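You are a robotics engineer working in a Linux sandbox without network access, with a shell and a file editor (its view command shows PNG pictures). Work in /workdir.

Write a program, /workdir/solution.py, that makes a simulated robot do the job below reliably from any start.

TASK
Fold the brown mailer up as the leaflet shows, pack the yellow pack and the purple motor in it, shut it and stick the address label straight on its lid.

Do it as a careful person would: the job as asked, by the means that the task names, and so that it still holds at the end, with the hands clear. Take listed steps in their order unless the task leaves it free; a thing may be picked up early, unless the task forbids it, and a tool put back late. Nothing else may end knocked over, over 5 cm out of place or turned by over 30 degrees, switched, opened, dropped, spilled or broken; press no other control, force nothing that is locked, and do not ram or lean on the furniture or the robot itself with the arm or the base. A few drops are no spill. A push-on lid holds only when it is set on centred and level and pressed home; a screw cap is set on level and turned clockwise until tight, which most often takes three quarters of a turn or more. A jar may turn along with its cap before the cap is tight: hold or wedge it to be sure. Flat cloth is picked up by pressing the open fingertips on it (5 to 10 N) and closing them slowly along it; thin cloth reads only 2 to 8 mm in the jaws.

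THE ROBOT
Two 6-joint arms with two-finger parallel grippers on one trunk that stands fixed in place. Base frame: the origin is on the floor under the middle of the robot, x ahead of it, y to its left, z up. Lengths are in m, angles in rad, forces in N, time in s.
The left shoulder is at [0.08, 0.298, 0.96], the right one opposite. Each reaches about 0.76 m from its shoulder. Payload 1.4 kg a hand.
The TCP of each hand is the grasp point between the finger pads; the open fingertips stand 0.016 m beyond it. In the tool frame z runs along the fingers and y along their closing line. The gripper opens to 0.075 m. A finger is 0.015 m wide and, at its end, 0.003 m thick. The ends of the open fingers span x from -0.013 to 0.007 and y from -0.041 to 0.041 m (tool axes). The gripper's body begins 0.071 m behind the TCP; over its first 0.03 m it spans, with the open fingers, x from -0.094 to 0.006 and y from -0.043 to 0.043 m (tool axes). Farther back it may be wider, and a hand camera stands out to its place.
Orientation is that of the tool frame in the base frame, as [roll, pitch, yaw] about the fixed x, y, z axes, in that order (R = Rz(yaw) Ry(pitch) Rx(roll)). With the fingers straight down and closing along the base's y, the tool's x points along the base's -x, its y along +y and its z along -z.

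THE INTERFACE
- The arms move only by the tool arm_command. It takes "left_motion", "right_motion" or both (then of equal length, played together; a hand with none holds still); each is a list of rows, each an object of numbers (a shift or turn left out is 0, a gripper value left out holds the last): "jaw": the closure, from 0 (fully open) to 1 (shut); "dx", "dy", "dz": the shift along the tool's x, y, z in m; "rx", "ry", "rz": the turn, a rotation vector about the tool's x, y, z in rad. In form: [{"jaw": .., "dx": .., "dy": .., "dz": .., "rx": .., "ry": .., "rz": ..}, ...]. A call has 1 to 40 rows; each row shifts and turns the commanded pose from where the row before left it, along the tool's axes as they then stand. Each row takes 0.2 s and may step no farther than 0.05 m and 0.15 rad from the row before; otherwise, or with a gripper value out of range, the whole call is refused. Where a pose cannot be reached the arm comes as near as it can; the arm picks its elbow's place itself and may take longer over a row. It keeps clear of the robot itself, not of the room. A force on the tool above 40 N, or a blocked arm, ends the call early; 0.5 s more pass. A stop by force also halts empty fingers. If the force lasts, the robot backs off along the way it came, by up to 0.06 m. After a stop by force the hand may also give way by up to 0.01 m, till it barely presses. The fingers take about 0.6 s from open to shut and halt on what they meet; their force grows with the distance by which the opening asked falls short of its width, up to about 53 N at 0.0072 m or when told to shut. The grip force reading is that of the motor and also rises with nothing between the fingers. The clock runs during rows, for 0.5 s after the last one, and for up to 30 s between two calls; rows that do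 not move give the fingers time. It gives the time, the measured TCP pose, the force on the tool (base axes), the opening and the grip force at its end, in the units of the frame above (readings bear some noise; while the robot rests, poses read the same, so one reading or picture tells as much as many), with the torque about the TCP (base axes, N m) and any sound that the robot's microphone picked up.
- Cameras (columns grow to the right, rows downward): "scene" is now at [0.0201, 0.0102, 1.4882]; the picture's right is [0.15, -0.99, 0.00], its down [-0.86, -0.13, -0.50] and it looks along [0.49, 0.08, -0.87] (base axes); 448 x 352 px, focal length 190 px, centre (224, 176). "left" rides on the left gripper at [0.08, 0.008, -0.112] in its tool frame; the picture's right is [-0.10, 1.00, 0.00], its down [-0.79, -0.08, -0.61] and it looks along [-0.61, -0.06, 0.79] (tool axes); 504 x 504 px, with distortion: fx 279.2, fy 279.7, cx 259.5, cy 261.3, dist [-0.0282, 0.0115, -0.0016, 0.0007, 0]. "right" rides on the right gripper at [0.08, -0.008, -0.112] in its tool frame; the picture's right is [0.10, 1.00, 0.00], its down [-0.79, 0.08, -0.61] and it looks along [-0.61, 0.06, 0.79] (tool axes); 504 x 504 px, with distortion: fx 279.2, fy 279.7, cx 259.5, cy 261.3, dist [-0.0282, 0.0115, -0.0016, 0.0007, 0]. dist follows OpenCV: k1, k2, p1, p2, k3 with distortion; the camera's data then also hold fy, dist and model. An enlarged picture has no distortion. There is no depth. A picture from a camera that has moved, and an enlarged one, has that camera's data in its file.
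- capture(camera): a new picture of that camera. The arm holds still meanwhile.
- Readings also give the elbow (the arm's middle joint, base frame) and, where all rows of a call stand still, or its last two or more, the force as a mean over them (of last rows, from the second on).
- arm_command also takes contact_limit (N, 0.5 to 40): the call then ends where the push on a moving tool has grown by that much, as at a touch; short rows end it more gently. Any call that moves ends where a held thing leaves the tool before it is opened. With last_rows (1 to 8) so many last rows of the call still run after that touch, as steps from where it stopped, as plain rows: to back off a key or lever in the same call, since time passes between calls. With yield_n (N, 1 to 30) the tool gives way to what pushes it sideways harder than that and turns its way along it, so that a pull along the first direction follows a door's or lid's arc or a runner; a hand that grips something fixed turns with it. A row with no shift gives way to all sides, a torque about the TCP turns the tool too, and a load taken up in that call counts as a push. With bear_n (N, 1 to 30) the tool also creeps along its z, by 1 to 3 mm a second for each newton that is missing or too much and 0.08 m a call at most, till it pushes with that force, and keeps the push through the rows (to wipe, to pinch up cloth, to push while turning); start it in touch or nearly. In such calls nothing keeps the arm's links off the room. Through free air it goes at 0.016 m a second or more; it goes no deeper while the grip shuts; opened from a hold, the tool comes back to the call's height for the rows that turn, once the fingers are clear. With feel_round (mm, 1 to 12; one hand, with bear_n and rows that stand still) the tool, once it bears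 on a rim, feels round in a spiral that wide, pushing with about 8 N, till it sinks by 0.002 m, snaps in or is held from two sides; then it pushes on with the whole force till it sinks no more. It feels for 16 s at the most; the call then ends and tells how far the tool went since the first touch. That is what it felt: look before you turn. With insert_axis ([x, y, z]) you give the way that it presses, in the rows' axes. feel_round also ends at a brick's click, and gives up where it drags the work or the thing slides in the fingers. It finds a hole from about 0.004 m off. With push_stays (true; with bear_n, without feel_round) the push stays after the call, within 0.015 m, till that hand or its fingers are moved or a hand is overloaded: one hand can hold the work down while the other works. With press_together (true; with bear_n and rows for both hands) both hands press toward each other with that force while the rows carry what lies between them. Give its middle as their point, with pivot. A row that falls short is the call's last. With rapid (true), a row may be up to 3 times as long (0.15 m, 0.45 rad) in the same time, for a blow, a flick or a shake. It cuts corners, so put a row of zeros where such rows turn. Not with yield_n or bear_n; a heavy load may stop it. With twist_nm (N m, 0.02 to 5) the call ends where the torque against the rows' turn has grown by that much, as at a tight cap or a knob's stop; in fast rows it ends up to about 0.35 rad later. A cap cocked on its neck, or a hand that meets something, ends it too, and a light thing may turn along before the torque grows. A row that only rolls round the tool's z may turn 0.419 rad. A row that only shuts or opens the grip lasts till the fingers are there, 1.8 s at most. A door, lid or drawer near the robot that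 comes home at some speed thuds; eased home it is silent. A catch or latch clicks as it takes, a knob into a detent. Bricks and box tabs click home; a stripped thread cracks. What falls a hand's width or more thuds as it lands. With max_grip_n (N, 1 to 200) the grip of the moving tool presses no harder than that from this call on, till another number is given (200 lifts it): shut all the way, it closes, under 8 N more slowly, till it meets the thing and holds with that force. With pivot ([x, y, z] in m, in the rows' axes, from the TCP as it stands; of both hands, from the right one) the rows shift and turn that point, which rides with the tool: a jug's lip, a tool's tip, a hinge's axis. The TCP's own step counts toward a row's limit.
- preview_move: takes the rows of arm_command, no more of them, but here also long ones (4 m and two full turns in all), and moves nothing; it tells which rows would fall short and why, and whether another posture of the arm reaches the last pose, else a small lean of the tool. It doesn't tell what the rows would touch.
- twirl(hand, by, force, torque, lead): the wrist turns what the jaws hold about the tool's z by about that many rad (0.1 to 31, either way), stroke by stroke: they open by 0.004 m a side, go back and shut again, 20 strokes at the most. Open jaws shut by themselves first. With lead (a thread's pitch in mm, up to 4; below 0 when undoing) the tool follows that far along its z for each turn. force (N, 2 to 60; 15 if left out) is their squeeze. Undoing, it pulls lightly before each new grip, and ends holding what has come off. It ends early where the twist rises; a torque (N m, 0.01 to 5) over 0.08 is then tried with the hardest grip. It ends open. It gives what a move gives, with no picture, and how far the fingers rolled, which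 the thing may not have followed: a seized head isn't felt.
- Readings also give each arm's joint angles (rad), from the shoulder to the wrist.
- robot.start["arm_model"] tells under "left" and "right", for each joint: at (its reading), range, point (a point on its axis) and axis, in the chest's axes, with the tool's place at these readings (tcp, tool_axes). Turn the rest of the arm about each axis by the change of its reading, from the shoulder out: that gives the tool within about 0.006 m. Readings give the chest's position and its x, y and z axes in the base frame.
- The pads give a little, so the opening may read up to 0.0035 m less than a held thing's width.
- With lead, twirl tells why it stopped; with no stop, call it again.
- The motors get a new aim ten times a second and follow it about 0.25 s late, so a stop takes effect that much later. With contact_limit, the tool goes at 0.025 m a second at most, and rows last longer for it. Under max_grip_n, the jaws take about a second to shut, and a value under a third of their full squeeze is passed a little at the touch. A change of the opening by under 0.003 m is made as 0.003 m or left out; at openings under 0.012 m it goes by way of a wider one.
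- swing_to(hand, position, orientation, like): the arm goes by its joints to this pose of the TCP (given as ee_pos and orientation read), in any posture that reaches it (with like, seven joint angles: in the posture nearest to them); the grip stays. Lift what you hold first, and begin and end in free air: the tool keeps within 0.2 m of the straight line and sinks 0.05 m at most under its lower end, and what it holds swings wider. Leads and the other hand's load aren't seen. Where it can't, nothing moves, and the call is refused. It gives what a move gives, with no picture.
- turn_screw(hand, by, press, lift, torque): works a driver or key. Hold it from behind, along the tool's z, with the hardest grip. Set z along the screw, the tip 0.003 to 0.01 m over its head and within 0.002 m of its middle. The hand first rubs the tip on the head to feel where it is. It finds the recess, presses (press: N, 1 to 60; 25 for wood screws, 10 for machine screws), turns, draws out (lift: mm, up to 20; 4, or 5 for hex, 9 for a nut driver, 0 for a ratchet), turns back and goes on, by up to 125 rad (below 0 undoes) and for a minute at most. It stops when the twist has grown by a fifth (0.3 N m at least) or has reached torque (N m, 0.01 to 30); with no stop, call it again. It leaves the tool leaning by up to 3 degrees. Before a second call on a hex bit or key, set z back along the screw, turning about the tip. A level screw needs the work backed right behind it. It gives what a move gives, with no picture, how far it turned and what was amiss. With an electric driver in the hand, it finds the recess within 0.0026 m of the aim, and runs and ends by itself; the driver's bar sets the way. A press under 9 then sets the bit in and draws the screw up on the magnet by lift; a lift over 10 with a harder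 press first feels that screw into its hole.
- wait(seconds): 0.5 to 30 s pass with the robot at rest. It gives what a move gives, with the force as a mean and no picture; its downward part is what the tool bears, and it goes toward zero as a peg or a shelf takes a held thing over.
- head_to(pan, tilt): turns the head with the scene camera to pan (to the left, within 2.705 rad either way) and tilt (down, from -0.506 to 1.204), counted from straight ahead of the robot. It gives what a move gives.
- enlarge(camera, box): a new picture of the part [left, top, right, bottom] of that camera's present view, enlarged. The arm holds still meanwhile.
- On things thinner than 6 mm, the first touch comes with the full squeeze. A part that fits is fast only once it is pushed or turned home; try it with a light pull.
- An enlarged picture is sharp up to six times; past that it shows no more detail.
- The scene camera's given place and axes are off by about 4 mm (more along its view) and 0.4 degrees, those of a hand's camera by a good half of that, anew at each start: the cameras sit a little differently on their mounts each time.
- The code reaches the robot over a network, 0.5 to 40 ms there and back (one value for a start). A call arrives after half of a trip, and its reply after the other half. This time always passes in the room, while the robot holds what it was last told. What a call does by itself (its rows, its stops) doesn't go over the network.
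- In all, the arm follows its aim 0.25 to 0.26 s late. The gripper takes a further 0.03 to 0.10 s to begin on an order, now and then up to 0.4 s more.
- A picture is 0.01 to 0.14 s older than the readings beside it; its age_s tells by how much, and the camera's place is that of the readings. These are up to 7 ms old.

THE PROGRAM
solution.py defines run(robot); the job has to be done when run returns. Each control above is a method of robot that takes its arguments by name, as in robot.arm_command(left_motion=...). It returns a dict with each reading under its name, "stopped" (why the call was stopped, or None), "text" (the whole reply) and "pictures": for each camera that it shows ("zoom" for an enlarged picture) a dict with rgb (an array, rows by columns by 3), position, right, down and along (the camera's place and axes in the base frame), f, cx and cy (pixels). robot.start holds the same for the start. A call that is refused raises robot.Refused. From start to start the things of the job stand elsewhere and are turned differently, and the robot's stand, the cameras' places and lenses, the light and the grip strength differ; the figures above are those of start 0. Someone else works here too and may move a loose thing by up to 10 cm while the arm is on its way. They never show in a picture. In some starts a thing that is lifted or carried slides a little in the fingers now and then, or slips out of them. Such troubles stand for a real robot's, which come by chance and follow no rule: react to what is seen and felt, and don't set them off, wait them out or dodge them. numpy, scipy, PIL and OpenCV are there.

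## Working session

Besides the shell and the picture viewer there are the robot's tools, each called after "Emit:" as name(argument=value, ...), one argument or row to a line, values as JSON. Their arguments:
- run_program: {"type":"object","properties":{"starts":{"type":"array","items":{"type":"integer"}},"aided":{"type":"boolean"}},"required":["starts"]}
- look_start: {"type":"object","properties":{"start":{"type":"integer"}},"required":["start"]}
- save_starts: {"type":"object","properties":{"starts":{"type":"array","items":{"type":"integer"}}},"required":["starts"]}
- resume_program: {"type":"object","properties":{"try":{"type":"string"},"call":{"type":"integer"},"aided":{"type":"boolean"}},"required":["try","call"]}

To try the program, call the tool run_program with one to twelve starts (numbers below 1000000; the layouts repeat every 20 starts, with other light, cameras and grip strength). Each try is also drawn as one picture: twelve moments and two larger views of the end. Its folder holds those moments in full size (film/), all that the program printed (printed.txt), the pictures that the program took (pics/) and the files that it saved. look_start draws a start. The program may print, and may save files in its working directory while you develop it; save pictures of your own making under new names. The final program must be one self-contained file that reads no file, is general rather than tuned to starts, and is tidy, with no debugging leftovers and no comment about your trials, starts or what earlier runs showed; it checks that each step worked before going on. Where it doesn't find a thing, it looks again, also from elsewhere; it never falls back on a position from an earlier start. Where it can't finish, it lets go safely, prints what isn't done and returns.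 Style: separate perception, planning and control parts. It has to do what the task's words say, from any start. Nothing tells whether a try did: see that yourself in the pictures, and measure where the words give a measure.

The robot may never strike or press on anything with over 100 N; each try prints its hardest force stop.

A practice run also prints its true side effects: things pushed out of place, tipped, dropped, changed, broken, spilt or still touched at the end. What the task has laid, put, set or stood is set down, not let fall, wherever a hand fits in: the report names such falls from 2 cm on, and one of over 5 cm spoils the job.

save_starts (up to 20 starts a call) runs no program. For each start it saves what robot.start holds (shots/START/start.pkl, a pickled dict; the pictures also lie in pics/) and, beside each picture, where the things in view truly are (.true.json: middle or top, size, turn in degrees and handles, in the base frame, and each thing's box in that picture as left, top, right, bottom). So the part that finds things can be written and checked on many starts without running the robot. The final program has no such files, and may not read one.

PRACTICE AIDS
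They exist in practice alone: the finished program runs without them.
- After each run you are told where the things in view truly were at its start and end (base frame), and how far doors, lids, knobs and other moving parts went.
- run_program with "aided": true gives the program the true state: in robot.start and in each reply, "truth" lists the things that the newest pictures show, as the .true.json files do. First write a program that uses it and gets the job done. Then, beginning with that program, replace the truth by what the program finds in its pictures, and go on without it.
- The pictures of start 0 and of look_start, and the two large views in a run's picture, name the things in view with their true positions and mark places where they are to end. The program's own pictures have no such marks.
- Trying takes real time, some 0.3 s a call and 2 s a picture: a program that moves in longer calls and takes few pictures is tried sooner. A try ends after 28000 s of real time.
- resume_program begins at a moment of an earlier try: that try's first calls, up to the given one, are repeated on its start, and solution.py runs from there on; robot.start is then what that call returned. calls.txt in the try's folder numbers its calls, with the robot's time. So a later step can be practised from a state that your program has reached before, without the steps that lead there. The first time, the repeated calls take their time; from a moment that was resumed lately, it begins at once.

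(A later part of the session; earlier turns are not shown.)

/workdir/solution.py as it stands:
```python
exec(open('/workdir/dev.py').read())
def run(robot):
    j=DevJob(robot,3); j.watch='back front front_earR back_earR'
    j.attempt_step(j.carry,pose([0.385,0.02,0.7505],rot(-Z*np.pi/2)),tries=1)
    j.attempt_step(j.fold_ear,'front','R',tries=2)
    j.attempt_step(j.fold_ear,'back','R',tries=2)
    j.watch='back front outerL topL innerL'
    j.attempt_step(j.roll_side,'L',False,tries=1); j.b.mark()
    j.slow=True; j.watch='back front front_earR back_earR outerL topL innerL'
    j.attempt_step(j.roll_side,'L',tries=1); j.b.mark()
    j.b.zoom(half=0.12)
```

```bash
cd /workdir && cat src/f_ctrl.py src/g_moves.py dev.py
```

```text
# ======================================================================================
# Control: moving the hands
# ======================================================================================
class Trouble(Exception):
    """A step did not go as planned."""


class Hands:
    """Turns ways into the robot's rows, allowing for the arms' errors and softness."""

    def __init__(self, robot, arms):
        self.robot, self.arms, self.reading = robot, arms, robot.start
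        self.commanded, self.way, self.bias = {}, {}, {}
        for hand in HANDS:
            self.take_as_it_stands(hand, self.opening(hand))

    def call(self, control, **arguments):
        reply = getattr(self.robot, control)(**arguments)
        if "left_ee_pos" in reply:
            self.reading = reply
        return reply

    def joints(self, hand):
        return np.array(self.reading[hand + "_joint angles"])[JOINTS]

    def opening(self, hand):
        return float(self.reading[hand + "_opening"])

    def pose(self, hand):
        arm, q, w = self.arms[hand], self.joints(hand), self.way.get(hand)
        return arm.true_pose(q - JOINT_FLEX * arm.torques(q, w.force, w.point) if w else q)

    def limb(self, hand):
        return Limb(self.arms[hand], self.joints(hand)[None], self.opening(hand))

    def miss(self, hand):
        """From where the tool's working point should be to where it is."""
        w = self.way[hand]
        return apply(self.pose(hand), w.point) - apply(w.T, w.point)

    def take_as_it_stands(self, hand, opening):
        turn = Rotation.from_euler("xyz", self.reading[hand + "_orientation"]).as_matrix()
        self.commanded[hand] = pose(self.reading[hand + "_ee_pos"], turn)
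        self.way[hand], self.bias[hand] = Way(self.pose(hand), opening), np.zeros(3)

    def _row(self, hand, q, opening):
        if self.arms[hand].slack(q) < -0.05:
            raise Trouble(f"the {hand} hand cannot reach")
        step = inv(self.commanded[hand]) @ self.arms[hand].chain(q)[0]
        step = np.r_[step[:3, 3], rotvec(step[:3, :3])]
        step *= min(1, 0.049 / (np.linalg.norm(step[:3]) + 1e-9), 0.148 / (np.linalg.norm(step[3:]) + 1e-9))
        self.commanded[hand] = self.commanded[hand] @ twist(step)
        return dict(zip(("dx", "dy", "dz", "rx", "ry", "rz"), step.tolist()),
                    jaw=float(np.clip(1 - opening / FULL_OPENING, 0, 1)))

    def _play(self, rows, **options):
        count = max(map(len, rows.values()))
        for first in range(0, count, 40):
            reply = self.call("arm_command", **options, **{
                hand + "_motion": (own + [{}] * count)[first:min(first + 40, count)] for hand, own in rows.items()})
            if reply["stopped"] or "out of reach" in reply["text"]:
                for hand in rows:
                    self.take_as_it_stands(hand, self.way[hand].opening)
                raise Trouble(reply["stopped"] or reply["text"].split("out of reach")[1][:150])

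    def follow(self, legs, **options):
        """Takes the hands through legs, each a way for every hand that moves and the length of a row."""
        rows = {hand: [] for ways, _ in legs for hand in ways}
        before = dict(self.commanded), dict(self.way)
        try:
            for ways, step in legs:
                count = max(self._rows_needed(self.way[hand], w, step) for hand, w in ways.items())
                for hand in rows:
                    arm, a, b = self.arms[hand], self.way[hand], ways.get(hand, self.way[hand])
                    for share in np.arange(1, count + 1) / count:
                        q = arm.joints_for(shifted(blend(a.T, b.T, share, b.point), self.bias[hand]))
                        lead = (1 - share) * arm.lead(q, a.force, a.point) + share * arm.lead(q, b.force, b.point)
                        rows[hand].append(self._row(hand, q + lead, a.opening + share * (b.opening - a.opening)))
                    self.way[hand] = b
        except Trouble:
            self.commanded, self.way = before
            raise
        self._play(rows, **options)

    def go(self, hand, *ways, step=0.02, **options):
        self.follow([({hand: w}, step) for w in ways], **options)

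    def wait(self, seconds):
        self.call("wait", seconds=seconds)

    @staticmethod
    def _rows_needed(a, b, step):
        return int(np.ceil(max(0.5, np.linalg.norm(apply(a.T, b.point) - apply(b.T, b.point)) / step,
                               np.linalg.norm(a.T[:3, 3] - b.T[:3, 3]) / 0.035, np.linalg.norm(a.force - b.force) / 3,
                               np.linalg.norm(rotvec(a.T[:3, :3].T @ b.T[:3, :3])) / 0.12,
                               abs(a.opening - b.opening) / 0.02) - 1e-6))

    def settle(self, hand, within=0.001):
        """In free air: aims past the way by what the joints' friction leaves."""
        for _ in range(3):
            miss = self.miss(hand)
            if np.linalg.norm(miss) < within or np.linalg.norm(self.bias[hand]) > 0.008:
                return
            self.bias[hand] = self.bias[hand] - np.clip(miss, -0.004, 0.004)
            self.go(hand, self.way[hand])

    def _joint_path(self, hand, goal, scene, other, load):
        """Joint angles, a row apart, that take a hand to a way through free air."""
        arm = self.arms[hand]
        q, there = arm.solve(self.commanded[hand]), arm.joints_for(goal.T)
        vias = route(arm, scene, q, there, goal.opening, other, load) if arm.slack(there) > -0.04 else None
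        if vias is None:
            return None
        path = []
        for via in vias:
            T = arm.chain(np.linspace(q, via, 100))[0]
            steps = inv(T[:-1]) @ T[1:]
            rows = np.r_[0, np.cumsum(np.maximum(np.linalg.norm(steps[:, :3, 3], axis=1) / 0.047,
                                                 Rotation.from_matrix(steps[:, :3, :3]).magnitude() / 0.143))]
            shares = np.interp(np.linspace(0, rows[-1], int(rows[-1]) + 2), rows, np.linspace(0, 1, 100))[1:]
            path += [q + share * (via - q) for share in shares]
            q = via
        return np.array(path + [there])

    def travel(self, goals, scene, load=None):
        """Takes hands to their ways through free air: together where they keep apart, else one by one."""
        for order in (list(goals), list(goals)[::-1]):
            limbs, paths = {hand: self.limb(hand) for hand in HANDS}, {}
            for hand in order:
                paths[hand] = self._joint_path(hand, goals[hand], scene, limbs[other_than(hand)], load)
                if paths[hand] is None:
                    break
                limbs[hand] = Limb(self.arms[hand], paths[hand][-1:], goals[hand].opening)
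            else:
                break
        else:
            raise Trouble("no free route for the " + " and ".join(goals) + " hand")
        delay = 0
        while len(order) == 2 and delay < len(paths[order[0]]):
            time = np.arange(max(len(paths[order[0]]), len(paths[order[1]]) + delay))
            a, b = (Limb(self.arms[hand], paths[hand][np.clip(time - late, 0, len(paths[hand]) - 1)], FULL_OPENING)
                    for hand, late in zip(order, (0, delay)))
            room = a.room_to_limb(b)
            if room.min() >= min(0.03, room[0] - 0.002, room[-1] - 0.002):
                break
            delay += 3
        rows = {hand: [{}] * late + [self._row(hand, q, goals[hand].opening) for q in paths[hand]]
                for hand, late in zip(order, (0, delay))}
        for hand in goals:
            self.way[hand], self.bias[hand] = goals[hand], np.zeros(3)
        self._play(rows)


# ======================================================================================
# Planning: the ways of the fingertips, in the frame of the mailer
# ======================================================================================
TIP_HALF_WIDTH = 0.007
SET_SHARE = 0.56           # of the angle at which a crease is held for some seconds, it keeps this share
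SHUT_FINGERS = np.array([p for s in np.arange(0, 0.081, 0.005) for p in finger_corners(0, s)]) - TIP
LID_AND_WINGS = both_halves([(0.126, 0.11), (0.126, 0.28)])
FRONT_AND_EARS = both_halves([(0.127, -0.1165), (0.127, -0.05)])


def tip_reach(R, direction, opening=0.0):
    """How far the fingertips stand out from their middle in a direction."""
    return TIP_HALF_WIDTH * np.abs(dot(R[..., 0], direction)) + (opening / 2 + FINGER_END) * np.abs(dot(R[..., 1], direction))


def pad(R, opening, direction):
    """The end of the pad that faces in this direction."""
    return vec(0, -np.sign(dot(R[..., 1], direction)) * opening / 2, TIP[2])


def straddling(box, u, v, heading, tilt, opening=0.06):
    """Both fingertips set on the flat card, apart, so that it can neither slide nor turn."""
    R = aim(heading, tilt, heading + 180)
    return way(box, vec(u, v, CARD / 2 + tip_reach(R, Z)), R, opening)


def scooping(box, hinge, outward, length, angle, R, opening, squeeze=0.0, lift=0.0, depth=0.0):
    """A pad against the free edge of a panel that has risen by this angle; it is carried by friction."""
    along, normal = cos(angle) * outward + sin(angle) * Z, cos(angle) * Z - sin(angle) * outward
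    point = pad(R, opening, -outward) - vec(0, 0, depth)
    height = tip_reach(R, Z) - CARD / 2
    return way(box, hinge + length * along + height[..., None] * Z, R, opening, point, lift * normal - squeeze * along)


def sweeping(frame, outline, u, v, R, push=0.0):
    """Shut fingers with the axes R (base frame) against the outer face of a panel that lies at this frame."""
    R = frame[:3, :3].T @ R
    P = vec(u, v, 0)[..., None, :] + SHUT_FINGERS @ np.swapaxes(R, -1, -2)
    off = (P[..., 2] - np.maximum(beyond(outline, P), 0)).max(-1) + CARD / 2
    return way(frame, vec(u, v, -off), R, force=vec(0, 0, push))


def with_one_finger(shut, opening, direction):
    """The way of shut fingers, made by the one of the open fingers that lies toward this direction."""
    point = pad(shut.T[..., :3, :3], opening, -direction)
    return Way(shut.T @ pose(TIP - point), opening, point, shut.force)


def pinching(frame, place, heading, flip, opening=0.0):
    """The jaws round a panel that lies at this frame, the fingers pointing along `heading` in its plane."""
    z = vec(cos(heading), sin(heading), 0)
    y = (np.sign(flip) + 0 * heading)[..., None] * Z
    return way(frame, place, np.stack([np.cross(y, z), y, z], -1), opening)


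def leaning(across, lean):
    """Tool axes with the jaws closing along u: the tips swung toward +u by `across`, and toward +v by `lean`."""
    return rot(vec(0, -rad(across), 0)) @ aim(90, lean, -90)


def between(first, last, share):
    return [a + share * (b - a) for a, b in zip(first, last)]
import pickle,time,os,glob,json
for f in sorted(glob.glob('/workdir/src/[a-z]_*.py')): exec(compile(open(f).read(),f,'exec'))
np.set_printoptions(precision=4,suppress=True,linewidth=200)
deg=np.degrees
def cached_arms(n):
    st=pickle.load(open(f'/workdir/shots/{n}/start.pkl','rb')); A={h:Arm(st,h) for h in HANDS}
    if os.path.exists(f'/workdir/cal{n}.pkl'):
        cal=pickle.load(open(f'/workdir/cal{n}.pkl','rb'))
        for h in HANDS: A[h].set_errors(cal[h])
    return st,A
def from_truth(truth,S=None):
    S=Scene(np.eye(4),{},{},0.7505) if S is None else S.but()
    for t in truth or []:
        nm=t['name']
        if nm=='brown mailer': S.box=pose([t['centre'][0],t['centre'][1],0.7505],rot(Z*rad(t['yaw']))); S.tilt=t['tilt']; S.z=t['centre'][2]; S.box=pose(t['centre'],S.box[:3,:3]@rot(-X*rad(t['tilt']))) if t['tilt']>3 else S.box
        elif nm in('yellow pack','purple motor'): S.blocks[nm.split()[1]]=(pose(t['centre'],rot(Z*rad(t['yaw']))),np.array(t['size']))
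        elif nm=='address label' and 'feeder' not in S.blocks: S.blocks['feeder']=(pose([t['centre'][0]+0.031,t['centre'][1],0.787]),np.array([0.142,0.12,0.076]))
        elif 'now' in t and nm.startswith('brown mailer'):
            w=nm.split()[2:]; sd={'left':'L','right':'R'}.get(w[0],''); n=' '.join(w[1:] if sd else w)
            S.angles[{'front wall':'front','back wall':'back','tuck flap':'tuck','outer wall':'outer','wall top':'top','inner wall':'inner','lid wing':'wing'}.get(n,n).replace(' ','_')+sd]=t['now']
    T={t['name'][13:]:t for t in truth or [] if 'pivot' in t and t['name'].startswith('brown mailer')}; B=inv(S.box)
    def axis_angle(part):
        for sd,sg in (('left',1),('right',-1)):
            if sd+' '+part in T: a=sg*B[:3,:3]@T[sd+' '+part]['axis']; return a
    a=axis_angle('back ear')
    if 'back wall' not in T and a is not None: S.angles['back']=deg(np.arctan2(a[2],a[1]))
    a=axis_angle('front ear')
    if 'front wall' not in T and a is not None: S.angles['front']=deg(np.arctan2(-a[2],a[1]))
    a=axis_angle('lid wing')
    if 'lid' not in T and a is not None: S.angles['lid']=(deg(np.arctan2(a[2],a[1]))-S.angles['back']+90)%360-90
    for sd,sg in (('left',-1),('right',1)):
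        tag=sd[0].upper()
        if sd+' outer wall' not in T and sd+' wall top' in T: p=apply(B,T[sd+' wall top']['pivot']); S.angles['outer'+tag]=deg(np.arctan2(p[2],sg*p[0]-0.083))
    S.seen=set(T)
    return S
def start_scene(n):
    S=None
    for f in glob.glob(f'/workdir/shots/{n}/pics/*.true.json'):
        d=json.load(open(f)); S=from_truth(d if isinstance(d,list) else d.get('things',d),S)
    return S
def fmt(d): return ' '.join('%s=%.3g'%kv for kv in d.items())
class Bot(Hands):
    def __init__(s,robot,n):
        st,A=cached_arms(n); s.cam=st['pictures']['scene']; s.n=0; s.id=n; s.S=start_scene(n); s.keep={}
        Hands.__init__(s,robot,A)
        if robot.start['t']>0:
            f=sorted(glob.glob('/workdir/runs/*/mark_%d_%.2f.pkl'%(n,robot.start['t'])))[-1]; s.commanded,s.bias,s.keep,w,s.n,s.reading,S=pickle.load(open(f,'rb')); s.way={h:Way(*w[h]) for h in w}; s.S=Scene(*S)
    def call(s,c,**a):
        r=Hands.call(s,c,**a); s.n+=1; s.last=r; s.S=from_truth(r.get('truth'),s.S)
        odd=[l for l in r['text'].split('\n') if l and not l.startswith(('t:','left_','right_','chest','head','truth','left joints allow','right joints allow'))]
        if odd and c=='arm_command': print('TEXT',str(odd)[:250])
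        return r
    def mark(s,tag=''):
        print('MARK',tag,s.n,'t=%.0f'%s.reading['t']); pickle.dump((s.commanded,s.bias,s.keep,{h:(w.T,w.opening,w.point,w.force) for h,w in s.way.items()},s.n,{k:v for k,v in s.reading.items() if k!='pictures'},(s.S.box,s.S.angles,s.S.blocks,s.S.floor)),open('mark_%d_%.2f.pkl'%(s.id,s.reading['t']),'wb'))
    def sh(s,h):
        R=rot(Z*yaw_of(s.S.box)); return '%s err%s F%s'%(h[0],np.round(1000*s.miss(h)@R).astype(int).tolist(),np.round(s.reading[h+'_wrist_force']@R).astype(int).tolist())
    def st(s,tag='',only=None,hands=()):
        if 'DRY' in os.environ: return
        A=s.S.angles; B=s.S.box
        print(tag,' '.join('%s=%.0f'%(k.replace('front_ear','fe').replace('back_ear','be'),A[k]) for k in sorted(A) if (any(o==k or (o[-1]=='*' and o[:-1] in k) for o in only.split()) if only else abs(A[k])>1.5)),'| %.0f %.0f %.1f t%s'%(B[0,3]*1000,B[1,3]*1000,deg(yaw_of(B)),getattr(s.S,'tilt','')),*[s.sh(h) for h in hands])
    def zoom(s,P=None,half=0.25):
        P=s.S.box[:3,3]+[0.03,0,0.03] if P is None else P
        p=s.cam; d=np.array(P)-p['position']; z=d@p['along']
        u,v=p['cx']+p['f']*d@p['right']/z,p['cy']+p['f']*d@p['down']/z; w=p['f']*half/z
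        p=s.call('enlarge',camera='scene',box=[int(u-w),int(v-w*.785),int(u+w),int(v+w*.785)])['pictures']['zoom']
        pickle.dump((p,{h:s.joints(h) for h in HANDS},{h:s.opening(h) for h in HANDS},s.last.get('truth')),open('z_%03d.pkl'%s.n,'wb'))
        return p
    def cap(s,c):
        p=s.call('capture',camera=c)['pictures'][c]
        pickle.dump((p,{h:s.joints(h) for h in HANDS},{h:s.opening(h) for h in HANDS},s.last.get('truth')),open('c_%03d_%s.pkl'%(s.n,c),'wb'))
        return p
class DevJob(Job):
    def __init__(s,robot,n):
        b=Bot(robot,n); s.b=b; s.hands=b; s.arms=b.arms; s.scene=b.S; s.attempt=0
    def look(s,*a,**k):
        s.clear_view(); s.b.zoom()
        if 'DRY' not in os.environ: s.scene=s.b.S
        s.b.st('look t=%.0f'%s.b.reading['t']); return s.scene
    def note(s,tag,only=None): s.b.st('%s o%.0f/%.0f'%(tag,1e3*s.b.opening('left'),1e3*s.b.opening('right')),only or s.watch,HANDS)
    watch=None
    def plan(s,*a,**k):
        t=time.time()
        try: r=Job.plan(s,*a,**k)
        except Trouble:
            print('NO PLAN',a[0],s.best[0],fmt(s.best[1]),s.room); s.why(a[1],*s.best); raise
        print('plan',a[0],s.best[0],fmt(s.best[1]),'room %.0f cost %.0f %.1fs'%(1000*s.room,1000*s.cost,time.time()-t)); s.why(a[1],*s.best)
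        if s.slow:
            for st in r.stages:
                if st.weighed and st.pause is None: st.pause=0
        return r
    slow=False
    def attempt_step(s,f,*a,tries=3,**k):
        for n in range(tries):
            try: f(*a,**k); return s.look()
            except Trouble as e:
                print('TROUBLE',e); s.attempt+=1; s.back_off(); s.look()
        raise Trouble('gave up')
    def back_off(s):
        H=s.hands; W={h:Way(H.pose(h),max(H.way[h].opening,0.03 if H.opening(h)>0.0015 else 0)) for h in HANDS}
        H.follow([(W,0.02)]); H.follow([({h:w.backed(0.04) for h,w in W.items() if w.T[2,3]<0.9},0.02)] if any(w.T[2,3]<0.9 for w in W.values()) else [(W,0.02)])
    def why(s,stages_of,hand,values):
        if 'WHY' not in os.environ: return
        for k,st in enumerate(stages_of(hand,**{k:np.array([v]) for k,v in values.items()}).stages):
            if not st.weighed: continue
            o=[];L={}
            for h,w in st.ways.items():
                a=s.arms[h]; q=np.broadcast_to(a.solve(inv(a.foot)@w.T)-a.offset,(1,6)); qc=q+a.lead(q,w.force,w.point); l=Limb(a,q,w.opening); L[h]=(l,Limb(a,qc,w.opening,False))
                pan={n:l.room_to_points(apply(st.scene.panel(n),P))[0]+0.012*(n in st.touched[h]) for n,P in PANEL_POINTS.items() if apply(st.scene.panel(n),P)[:,2].max()>0.755}
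                pan.update({n:l.room_to_points(block_points(*b))[0] for n,b in st.scene.blocks.items() if n not in st.touched[h]}); n=min(pan,key=pan.get)
                o.append('%s sl%.2f/%.2f all%.0f fl%.0f tr%.0f %s%.0f'%(h[0],a.slack(q)[0],a.slack(qc)[0],1e3*st.scene.room(l,st.touched[h])[0],1e3*l.room_to_floor(0.7505)[0],1e3*min(x.room_to_trunk()[0] for x in L[h]),n,1e3*pan[n])+(' q%s'%qc[0].round(1) if min(a.slack(q)[0],a.slack(qc)[0])<0.2 else ''))
            print('   ',k,' | '.join(o),*(['arms %.0f/%.0f'%tuple(1e3*x.room_to_limb(y)[0] for x,y in zip(*L.values()))] if len(L)==2 else []))
if 'DRY' in os.environ: Bot.miss=lambda s,h: np.zeros(3)
```

```bash
cd /workdir && cat src/h_job.py
```

```text
# ======================================================================================
# The job, step by step
# ======================================================================================
class Job:
    def plan(self, what, script_of, ranges_of, dislike=None, hands=HANDS):
        """The script for a piece of work, with the working hand and the values that leave the most room."""
        found = {hand: choose(self.arms, lambda **values: script_of(hand, **values), ranges_of(hand), dislike, self.attempt)
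                 for hand in hands}
        hand = min(found, key=lambda hand: found[hand][2])
        values, self.room, self.cost = found[hand]
        self.best = hand, values
        if self.room < -0.002:
            raise Trouble("no room to " + what)
        return script_of(hand, **values)

    def perform(self, script):
        self.hands.travel(script.stages[0].ways, self.scene)
        legs = []
        for stage in script.stages[1:]:
            legs.append((stage.ways, stage.step))
            if stage.pause is not None or stage is script.stages[-1]:
                self.hands.follow(legs)
                legs, self.scene = [], stage.scene
                if stage.pause:
                    self.hands.wait(stage.pause)
                self.note(script.stages.index(stage))
                if stage.check:
                    stage.check()

    def home_bearing(self, hand):
        """The direction from the mailer to an arm's foot, in the mailer's frame."""
        u, v, _ = apply(inv(self.scene.box), self.arms[hand].base)
        return np.degrees(np.arctan2(v, u))

    def stance(self, hand, prefix="", tilt=(0, 48)):
        """Ranges of heading, tilt and roll that suit an arm."""
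        home = self.home_bearing(hand)
        return {prefix + "heading": (home + 50, home + 310), prefix + "tilt": tilt, prefix + "roll": (home - 125, home + 125)}

    def pin(self, hand, tilt=(-35, 48)):
        """Ranges of heading and tilt for the hand that holds the card down while this one works."""
        home = self.home_bearing(other_than(hand))
        return {"hold_heading": (home + 55, home + 305), "hold_tilt": tilt}

    def resting(self, hand):
        y = np.clip(self.scene.box[1, 3] + self.arms[hand].side * 0.33, -0.48, 0.52)
        return Way(pose([0.3, y, self.scene.floor + 0.19], DOWN), 0.02)

    def clear_view(self):
        away = [hand for hand in HANDS if np.linalg.norm(self.hands.pose(hand)[:3, 3] - self.resting(hand).T[:3, 3]) > 0.04]
        if away:
            self.hands.travel({hand: self.resting(hand) for hand in away}, self.scene)

    def caught(self, hand, direction):
        """A check that a finger has not run on in the direction in which it pushes."""
        def check():
            if self.hands.miss(hand) @ direction > 0.014:
                raise Trouble("the edge slipped off the finger")
        return check

    def arrived(self, hand, within, otherwise):
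        def check():
            if np.linalg.norm(self.hands.miss(hand)) > within:
                raise Trouble(otherwise)
        return check

    # ---- front and back wall ---------------------------------------------------------
    def raise_front(self, scooped=36, top=82):
        """Pins the back wall, scoops the front edge up and takes it in the jaws; then bends the back crease and the
        front one far enough for a finger to get under the walls."""
        scene = self.scene.laid_flat()
        box, forward, start = scene.box, scene.box[:3, 1], max(scene.angles["back"], 0)
        tipped = lambda angle, **angles: scene.but(box @ turn_about(BACK_CREASE, -X * rad(angle)), back=angle, **angles)
        low, rest = 10, 38

        def script_of(hand, scoop_u, scoop_flip, u, flip, slant, skew, hold_u, hold_v, hold_heading, hold_tilt):
            def scoop(angle, load=1.0):
                return scooping(box, BACK_CREASE + vec(scoop_u, 0, 0), -Y, 0.168, angle, aim(90, 6, 90 + 90 * np.sign(scoop_flip)),
                                0.024, load * 5.5, load * min(angle / 8, 1.4))

            def fold(tip, angle, force=(0, 0, 0)):
                then = tipped(tip, front=angle)
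                return pinching(then.panel("front"), place, 90 + skew, flip).pushing(then.box[:3, :3] @ force), None, then

            place = vec(u, -0.094, 0)
            grip = pinching(tipped(low).box @ turn_about(place, vec(-rad(slant), 0, 0)), place, 90 + skew, flip, 0.05)
            hold = straddling(box, hold_u, hold_v + 0.032 * abs(cos(hold_heading)), hold_heading, hold_tilt)
            before = scoop(0, 0).moved(-0.009 * forward)
            s = Script(hand, tipped(start), ["front", "front_earL", "front_earR"])
            s.via(before.moved(0.025 * Z), hold.moved(0.025 * Z))
            s.via(before.moved(0.002 * Z), hold.moved(0.003 * Z), step=0.012)
            s.via(before.pushing(-3 * Z), hold.pushing(-16 * Z), pause=0)
            s.via(scoop(0, 0).pushing(forward - 5 * Z), step=0.004)
            s.via(scoop(0).pushing(5.5 * forward - 6 * Z), hold.pushing(-16 * Z - 2 * forward), pause=0)
            s.add(scoop(0))
            for angle in (1, 4, 10, 20):
                s.via(scoop(angle), step=0.009)
            s.add(scoop(scooped), None, tipped(scooped), step=0.009, pause=0, check=self.caught(hand, forward))
            s.via(scoop(22, 0.5), hold.pushing(-16 * Z), step=0.03)
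            s.via(scoop(low, 0.1), None, tipped(low), step=0.03)
            s.via(scoop(low, 0).moved(-0.008 * forward))
            s.add(grip.backed(0.03), step=0.03)
            s.add(grip, pause=0)
            s.via(fold(14, 42)[0].opened(0.018), step=0.01)
            s.add(*fold(14, 42), pause=0.5)
            s.via(*fold(35, 28, 2.4 * Z), step=0.03)
            s.via(*fold(55, 20, 2.4 * Z), step=0.03)
            s.add(*fold(top, 16, 2.4 * Z), step=0.03, pause=6)
            s.via(*fold(55, 22), step=0.03)
            s.via(None, hold)
            s.via(None, hold.backed(0.04), step=0.03)
            s.add(None, hold.moved(0.1 * Z + 0.12 * self.arms[other_than(hand)].side * Y), step=0.035, pause=0)
            s.via(*fold(40, 35), step=0.03)
            s.via(*fold(20, 50), step=0.03)
            for angle in (70, 92):
                then = scene.but(back=rest, front=angle)
                s.add(pinching(then.panel("front"), place, 90 + skew, flip).pushing(-3 * Z), None, then, step=0.03)
            s.stages[-1].pause = 2
            done = pinching(scene.but(front=70).panel("front"), place, 90 + skew, flip)
            s.via(done)
            s.via(done.opened(0.05))
            s.via(done.opened(0.05).backed(0.05), None, scene.but(back=rest, front=48), step=0.03)
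            return s

        self.perform(self.plan("raise the front wall", script_of, lambda hand: dict(
            scoop_u=(-0.07, 0.07), scoop_flip=(-1, 1), u=(-0.062, 0.062), flip=(-1, 1), slant=(25, 48), skew=(-45, 45),
            hold_u=(-0.06, 0.06), hold_v=(0.078, 0.108), **self.pin(hand)),
            lambda scoop_u, u, hold_u, skew, **_: 0.05 * abs(scoop_u - hold_u) + 0.01 * (abs(u) < 0.028)
            + 0.01 * (abs(scoop_u) < 0.022) + 3e-5 * abs(skew)))

    def press_flat(self, script, work, hold, force):
        """Stages that set the holding fingers on the card, which may stand tipped, and press it down."""
        ends = apply(hold.T, [(0, y * hold.opening / 2, TIP[2]) for y in (-1, 1)])
        rise = apply(self.scene.box @ inv(script.scene.box), ends) - ends
        rise = np.where(rise[..., 0, 2:] > rise[..., 1, 2:], rise[..., 0, :], rise[..., 1, :])
        script.add(work, hold.moved(rise + 0.03 * Z), self.scene)
        script.via(None, hold.moved(rise + 0.004 * Z), step=0.015)
        script.via(None, hold.moved(0.002 * Z), step=0.012)
        script.via(None, hold.pushing(-force * Z), self.scene.laid_flat(), pause=0)

    def sweep(self, script, name, at, angles, away, dwell):
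        """Stages in which shut fingers bend a crease through these angles, hold it there and let it spring back."""
        scene, start, top = script.scene, angles[0], angles[-1]
        end = SET_SHARE * top
        script.add(at(start))
        for k, angle in enumerate(angles[1:], 1):
            script.add(at(angle, np.clip((angle - start) / 30, 0, 1)), None, scene.but(**{name: angle}),
                       pause=dwell if angle == top else None)
        for angle in np.linspace(top, end - 8, 5)[1:]:
            script.via(at(angle), step=0.03)
        script.add(at(end - 8).backed(away), None, scene.but(**{name: end}), step=0.03)

    def crease_front(self, top=144):
        """Bends the front wall right over, so that it springs back to upright."""
        scene = self.scene.laid_flat()
        angles = np.linspace(scene.angles["front"] - 4, top, 7)

        def script_of(hand, u, heading, tilt, roll, follow, hold_u, hold_v, hold_heading, hold_tilt):
            def at(angle, load=0.0):
                R = scene.box[:3, :3] @ rot(-X * rad(follow * (angle - top))[..., None]) @ aim(heading, tilt, roll)
                return sweeping(scene.but(front=angle).panel("front"), FRONT_AND_EARS, -side * u, -0.103, R,
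                                load * np.interp(angle, [125, top], [3.8, 7]))
            side, s = self.arms[hand].side, Script(hand, scene, ["front"])
            hold = straddling(scene.box, side * hold_u, hold_v - 0.022 * abs(cos(hold_heading)), hold_heading, hold_tilt, 0.04)
            self.press_flat(s, at(angles[0]).backed(0.04), hold, 20)
            self.sweep(s, "front", at, angles, 0.04, 12)
            s.via(None, hold)
            s.via(None, hold.moved(0.05 * Z))
            return s

        self.perform(self.plan("fold the front wall", script_of, lambda hand: dict(
            u=(0.022, 0.065), follow=(0, 0.4), hold_u=(-0.02, 0.07), hold_v=(0.03, 0.043), **self.stance(hand, tilt=(10, 55)),
            **self.pin(hand)),
            lambda u, hold_u, heading, tilt, **_: 0.15 * (u + hold_u) + 3e-4 * np.maximum(30 - tilt * sin(heading), 0)))

    def crease_back(self, top=143):
        """Bends the back wall right over by the lid, so that it springs back to upright."""
        scene = self.scene.laid_flat()
        angles = np.r_[np.linspace(scene.angles["back"] - 4, 95, 4), 110, 122, 133, top]

        def script_of(hand, first_u, last_u, first_v, last_v, follow, heading, tilt, roll, hold_u, hold_heading, hold_tilt):
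            def at(angle, load=0.0):
                R = scene.box[:3, :3] @ rot(X * rad(follow * (angle - top))[..., None]) @ aim(heading, tilt, roll)
                u, v = between((first_u, first_v), (last_u, last_v), np.interp(angle, [angles[0], 100], [0, 1]))
                return sweeping(scene.but(back=angle).panel("lid"), LID_AND_WINGS, -side * u, v, R, load * 0.24 / (v - 0.0515))
            side, s = self.arms[hand].side, Script(hand, scene, ["lid", "back", "wingL", "wingR"])
            hold = straddling(scene.box, side * hold_u, 0, hold_heading, hold_tilt, 0.072)
            self.press_flat(s, at(angles[0]).backed(0.07), hold, 22)
            self.sweep(s, "back", at, angles, 0.07, 12)
            s.via(None, hold)
            s.via(None, hold.moved(0.05 * Z))
            return s

        self.perform(self.plan("fold the back wall", script_of, lambda hand: dict(
            first_u=(0.05, 0.095), last_u=(0, 0.062), first_v=(0.165, 0.19), last_v=(0.16, 0.2), follow=(0, 0.5), hold_u=(0.14, 0.195),
            **self.stance(hand, tilt=(30, 70)), **self.pin(hand, (-48, 48))),
            lambda first_u, last_u, last_v, hold_u, **_:
            0.15 * first_u + 0.02 * (last_u + hold_u) / (last_v - 0.05)))

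    # ---- ears and side walls ---------------------------------------------------------
    def hold_front(self, script, work, hold_u, hold_skew, hold_flip, upright=88):
        """Stages that take the front wall in the jaws, set it upright and press it on the board; gives the last ones."""
        scene = script.scene
        place = vec(self.arms[script.hand].side * hold_u, -0.094, 0)
        grip, hold = (pinching(scene.but(front=angle).panel("front"), place, 90 + hold_skew, hold_flip)
                      for angle in (scene.angles["front"], upright))
        script.touched[other_than(script.hand)] = ["front"]
        script.add(work, grip.opened(0.03).backed(0.045))
        script.add(None, grip.opened(0.03), pause=0)
        script.via(None, grip, pause=0.5)
        script.via(None, hold.pushing(-12 * Z), scene.but(front=upright), pause=0)
        return hold, grip, grip.opened(0.03), grip.opened(0.03).backed(0.05)

    HOLD_FRONT = dict(hold_u=(0.028, 0.055), hold_skew=(-50, 50), hold_flip=(-1, 1))

    def fold_ear(self, wall, tag, top=154):
        """Pushes an ear in until it nearly lies on its wall, so that it springs back to square."""
        scene, name = self.scene.laid_flat(), wall + "_ear" + tag
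        side, end = 1 if tag == "R" else -1, 1 if wall == "back" else -1
        angles = np.linspace(scene.angles[name] - 10, top, 7)

        def script_of(hand, heading, tilt, roll, last_heading, last_tilt, last_roll, **hold):
            def at(angle, load=0.0):
                stance = between((heading, tilt, roll), (last_heading, last_tilt, last_roll), np.interp(angle, [0, top], [0, 1]))
                return sweeping(scene.but(front=88, **{name: angle}).panel(name), OUTLINES[name], side * 0.114, end * 0.066,
                                scene.box[:3, :3] @ aim(*stance), load * 2.3)
            s = Script(hand, scene, [name])
            release = self.hold_front(s, at(angles[0]).backed(0.06), **hold)
            self.sweep(s, name, at, angles, 0.07, 2)
            for w in release:
                s.via(None, w)
            return s

        self.perform(self.plan("fold the " + name, script_of, lambda hand: dict(
            **self.HOLD_FRONT, **self.stance(hand), **self.stance(hand, "last_")),
            lambda heading, roll, last_heading, last_roll, tilt, last_tilt, **_:
            2e-5 * (abs(heading - last_heading) + abs(roll - last_roll) + tilt + last_tilt), [HANDS[side > 0]]))

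    def hold_ears(self, script, work, hold_tilt, hold_lean, hold_skew):
        """Stages in which two fingertips on the far ears draw both walls upright; gives the ways to let go."""
        scene, side = script.scene, self.arms[script.hand].side
        ears = [wall + "_ear" + "LR"[int(side > 0)] for wall in ("front", "back")]
        u = side * (0.080 + 0.03 * np.mean([cos(scene.angles[ear]) for ear in ears]))
        R = rot(vec(rad(hold_lean), 0, 0)) @ aim(90 + 90 * side + hold_skew, hold_tilt, 90 - 90 * side + hold_skew)
        at = lambda z, opening: way(scene.box, vec(u, 0, z), R, opening)
        script.touched[other_than(script.hand)] = ears
        script.add(work, at(0.1, 0.072))
        script.add(None, at(0.067, 0.072), step=0.012)
        script.via(None, at(0.064, 0.072).pushing(-9 * Z), pause=0)
        script.add(None, at(0.052, 0.022).pushing(-10 * Z), scene.but(front=90, back=90), step=0.0015, pause=0)
        return at(0.052, 0.022).pushing(-10 * Z), at(0.052, 0.022), at(0.1, 0.022)

    def roll_side(self, tag, whole=True):
        """Tips the mailer to get a finger under a side flap, stands the flap against the ears and rolls it over them:
        one finger bends the inner wall down while the other backs the outer wall, until the tab clicks home."""
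        scene, side = self.scene.laid_flat(), 1 if tag == "R" else -1
        box, inward = scene.box, -side * scene.box[:3, 0]
        names = [part + tag for part in ("outer", "top", "inner")]
        rest, kink = scene.angles[names[0]], scene.angles[names[1]] + scene.angles[names[2]]
        first = max(rest, 24)
        flat, by_ears = rest + kink / 2 < first, whole and not self.latched("L" if tag == "R" else "R")
        upright = dict(front=90, back=90) if by_ears else dict(front=88)
        bent = lambda outer, over: scene.but(**upright, **dict(zip(names, (outer, min(0.75 * over, 90), max(0.25 * over, over - 90)))))
        tipping = box @ pose(0.016 * Z) @ turn_about(-side * 0.083 * X, -side * Y * rad(8)) @ inv(box)

        def script_of(hand, v, lean, first_lean, first_across, across, **hold):
            def pushed(outer, over, load=1.0):
                tilt, leant = between((first_across, first_lean), (across, lean), np.interp(outer, [50, 90], [0, 1]))
                shut = sweeping(bent(outer, over).panel(names[2]), OUTLINES[names[2]], side * 0.199, v,
                                box[:3, :3] @ leaning(-side * tilt, leant), load * np.interp(over, [kink, kink + 50], [1.2, 2.8]))
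                return with_one_finger(shut, np.interp(outer, [24, 55], [0.012, 0.07]), inward)

            def straddled(over, gap, tilt, lever):
                tip = apply(panel_pose(names[2], bent(90, over).angles), vec(side * (0.155 + lever), 0, -CARD / 2))
                opening = (0.0845 + gap - side * tip[0]) / cos(tilt)
                R = leaning(-side * tilt, lean)
                return way(box, vec(tip[0], v, tip[2]), R, opening, pad(R, opening, side * X), -(2 + sin(over)) * Z)

            s = Script(hand, scene, names + ["front_ear" + tag, "back_ear" + tag])
            under = pushed(first - 0.1 * kink, kink - 5 - 0.1 * kink, 0)
            outside = under.moved(-0.04 * inward)
            release = (self.hold_ears if by_ears else self.hold_front)(s, outside.moved(0.02 * Z), **hold)
            if flat:
                s.via(None, release[0].moved(0 * Z))
                s.add(outside, Way(tipping @ release[0].T), s.scene.but(tipping @ box))
                s.add(under)
                s.add(pushed(first, kink + 10), release[0].pushing(-2 * Z), bent(first, kink + 10), step=0.008, pause=0)
                s.via(None, release[0].pushing(-14 * Z), pause=0)
            else:
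                s.add(under)
            for outer in np.linspace(first, 91, 5)[1:]:
                s.add(pushed(outer, kink + 12), None, bent(outer, kink + 12))
            for over in np.linspace(kink + 12, max(kink + 12, 88), 3)[1:]:
                s.add(pushed(91, over), None, bent(90, over), step=0.012)
            if whole:
                for over, gap, tilt, lever in ((112, 0.004, 18, 0.04), (130, 0.004, 10, 0.046), (150, 0.003, 0, 0.052)):
                    s.add(straddled(over, gap, tilt, lever), None, bent(90, over), step=0.008)
                s.stages[-1].pause, s.stages[-1].check = 0, self.arrived(hand, 0.02, "the fingers did not get round the side wall")
                home = straddled(180, 0.003, -5, 0.047)
                s.add(home.opened(0.0105), None, bent(90, 180), step=0.004, pause=1)
                s.via(home.opened(0.026).pushing(0 * Z), pause=0)
                s.add(home.opened(0.026).backed(0.07))
            else:
                s.via(pushed(75, 50, 0))
                s.add(pushed(55, 35, 0), None, bent(50, 45))
                s.via(pushed(55, 35, 0).moved(-0.02 * inward))
            for w in release[1:]:
                s.via(None, w)
            return s

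        self.perform(self.plan("roll the side wall", script_of, lambda hand: dict(
            v=(-0.025, 0.005), lean=(0, 45), first_lean=(0, 35), first_across=(45, 58), across=(25, 40),
            **(dict(hold_tilt=(0, 35), hold_lean=(0, 15), hold_skew=(-10, 10)) if by_ears else self.HOLD_FRONT)),
            lambda v, lean, hold_skew, hold_tilt=0, **_: 0.1 * abs(v) + 1e-4 * (lean + hold_tilt + 2 * by_ears * abs(hold_skew)),
            [HANDS[side > 0]]))

    def latched(self, tag):
        return sum(self.scene.angles[part + tag] for part in ("outer", "top", "inner")) > 255

    # ---- moving the mailer -----------------------------------------------------------
    def carry(self, goal):
        """Takes the mailer by its front wall to a pose on the board."""
        scene = self.scene
        path = lambda share, lift: scene.but(shifted(blend(scene.box, goal, share), lift * Z))
        lift = next((lift for lift in (0.025, 0.06) if min(path(share, lift - 0.02).gap() for share in np.linspace(0, 1, 9)) > 0.012), 0.115)
        droop = 0 if self.latched("L") or self.latched("R") else 10

        def script_of(hand, u, skew, flip):
            def holding(then, front):
                return pinching(then.but(front=front).panel("front"), vec(u, -0.094, 0), 90 + skew, flip)
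            front = scene.angles["front"]
            grip, end = holding(scene, front), holding(path(1, 0), front)
            s = Script(hand, scene, ["front"])
            s.add(grip.opened(0.03).backed(0.045), self.resting(other_than(hand)))
            s.add(grip.opened(0.03), pause=0)
            s.via(grip, pause=0.5)
            for share in np.linspace(0, 1, 4):
                s.add(holding(path(share, lift), front - droop), None, path(share, lift), step=0.025)
            s.add(end, None, path(1, 0), pause=0)
            s.via(end.opened(0.03))
            s.add(end.opened(0.03).backed(0.05))
            return s

        self.perform(self.plan("move the mailer", script_of, lambda hand: dict(u=(-0.06, 0.06), skew=(-50, 50), flip=(-1, 1)),
                               lambda u, skew, **_: 0.01 * (abs(u) < 0.028) + 0.02 * abs(u) + 2e-5 * abs(skew)))
```

```bash
cd /workdir && ls runs | tail -8 && ls runs/053_start3 runs/053_start3/pics | head -60 && cat dry.py && cat mont.py && ls v start0/pics
```

```text
046_start3
047_start3
048_start3
049_start3
050_start3
051_start3
052_start3
053_start3
runs/053_start3:
calls.txt
film
film.png
mark_3_284.30.pkl
pics
printed.txt
solution.py
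z_067.pkl
z_077.pkl
z_087.pkl
z_097.pkl
z_116.pkl

runs/053_start3/pics:
083_zoom.json
083_zoom.png
092_zoom.json
092_zoom.png
104_zoom.json
104_zoom.png
116_zoom.json
116_zoom.png
127_zoom.json
127_zoom.png
148_zoom.json
148_zoom.png
"""kinematic dry run of solution.py: python3 dry.py START [run_dir call_mark_file]"""
import sys,os
exec(open('/workdir/dev.py').read())
class Mock:
    class Refused(Exception): pass
    def __init__(s,n,mark=None):
        s.start=pickle.load(open(f'/workdir/shots/{n}/start.pkl','rb')); s.A={h:Arm(s.start,h) for h in HANDS}
        if mark: m=pickle.load(open(mark,'rb')); s.start=dict(m[5],pictures=s.start['pictures']); s.T=dict(m[0])
        else: s.T={h:pose(s.start[h+'_ee_pos'],Rotation.from_euler('xyz',s.start[h+'_orientation']).as_matrix()) for h in HANDS}
        s.r={k:v for k,v in s.start.items() if k not in('truth','pictures')}; s.r.update(text='',stopped=None)
    def arm_command(s,left_motion=None,right_motion=None,**o):
        ms={h:m for h,m in (('left',left_motion),('right',right_motion)) if m}; s.r=dict(s.r)
        n=len(next(iter(ms.values()))); assert 1<=n<=40 and all(len(m)==n for m in ms.values())
        for k in range(n):
            for h,m in ms.items():
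                x=np.array([m[k].get(c,0) for c in ('dx','dy','dz','rx','ry','rz')],float); s.T[h]=s.T[h]@twist(x)
                if 'jaw' in m[k]: s.r[h+'_opening']=0.075*(1-m[k]['jaw'])
            L={h:Limb(s.A[h],s.A[h].solve(s.T[h])[None],s.r[h+'_opening']) for h in HANDS}
            g=min(L['left'].room_to_limb(L['right'])[0],*[l.room_to_trunk()[0] for l in L.values()])
            if g<0: print('GUARD? %.0f mm at t=%.1f'%(g*1000,s.r['t']))
        for h in ms:
            s.r[h+'_ee_pos']=s.T[h][:3,3].tolist(); s.r[h+'_orientation']=Rotation.from_matrix(s.T[h][:3,:3]).as_euler('xyz').tolist(); s.r[h+'_joint angles']=np.insert(s.A[h].solve(s.T[h]),2,0).tolist()
        s.r['t']+=0.2*n+0.5; return s.r
    def preview_move(s,**k): return dict(text="")
    def wait(s,seconds): return s.r
    def enlarge(s,**k): return dict(s.r,pictures={'zoom':s.start['pictures']['scene']})
    def capture(s,camera): return dict(s.r,pictures={camera:s.start['pictures'][camera]})
import runpy
m=Mock(int(sys.argv[1]),os.path.abspath(sys.argv[2]) if len(sys.argv)>2 else None); os.makedirs('/tmp/dry',exist_ok=True); os.chdir('/tmp/dry'); os.environ['DRY']='1'
runpy.run_path('/workdir/solution.py')['run'](m); print('dry ok t=%.0f'%m.r['t'])
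import sys,glob,os
from PIL import Image,ImageDraw
def last(): return sorted(glob.glob('runs/*'))[-1]
def mont(fs,cols=3,w=640,out='v/a.png'):
    ims=[Image.open(f) for f in fs]
    h=int(w*max(i.size[1]/i.size[0] for i in ims))
    W=Image.new('RGB',(w*min(cols,len(fs)),h*((len(fs)+cols-1)//cols)))
    for j,(f,im) in enumerate(zip(fs,ims)):
        im=im.convert('RGB').resize((w,int(w*im.size[1]/im.size[0])),Image.LANCZOS)
        ImageDraw.Draw(im).text((3,3),os.path.basename(f),fill=(255,0,0))
        W.paste(im,((j%cols)*w,(j//cols)*h))
    W.save(out)
if __name__=='__main__':
    pat=sys.argv[1]; 
    fs=[]
    for p in pat.split(','):
        fs+=sorted(glob.glob(p if p.startswith(('runs','v/','shots')) else last()+'/'+p))
    cols=int(sys.argv[2]) if len(sys.argv)>2 else 3; w=int(sys.argv[3]) if len(sys.argv)>3 else 560
    if len(sys.argv)>4: fs=eval('fs[%s]'%sys.argv[4])
    print(len(fs)); mont(fs,cols,w)
start0/pics:
000_left.json
000_left.png
000_right.json
000_right.png
000_scene.json
000_scene.png

v:
a.png
m0.png
m1.png
```

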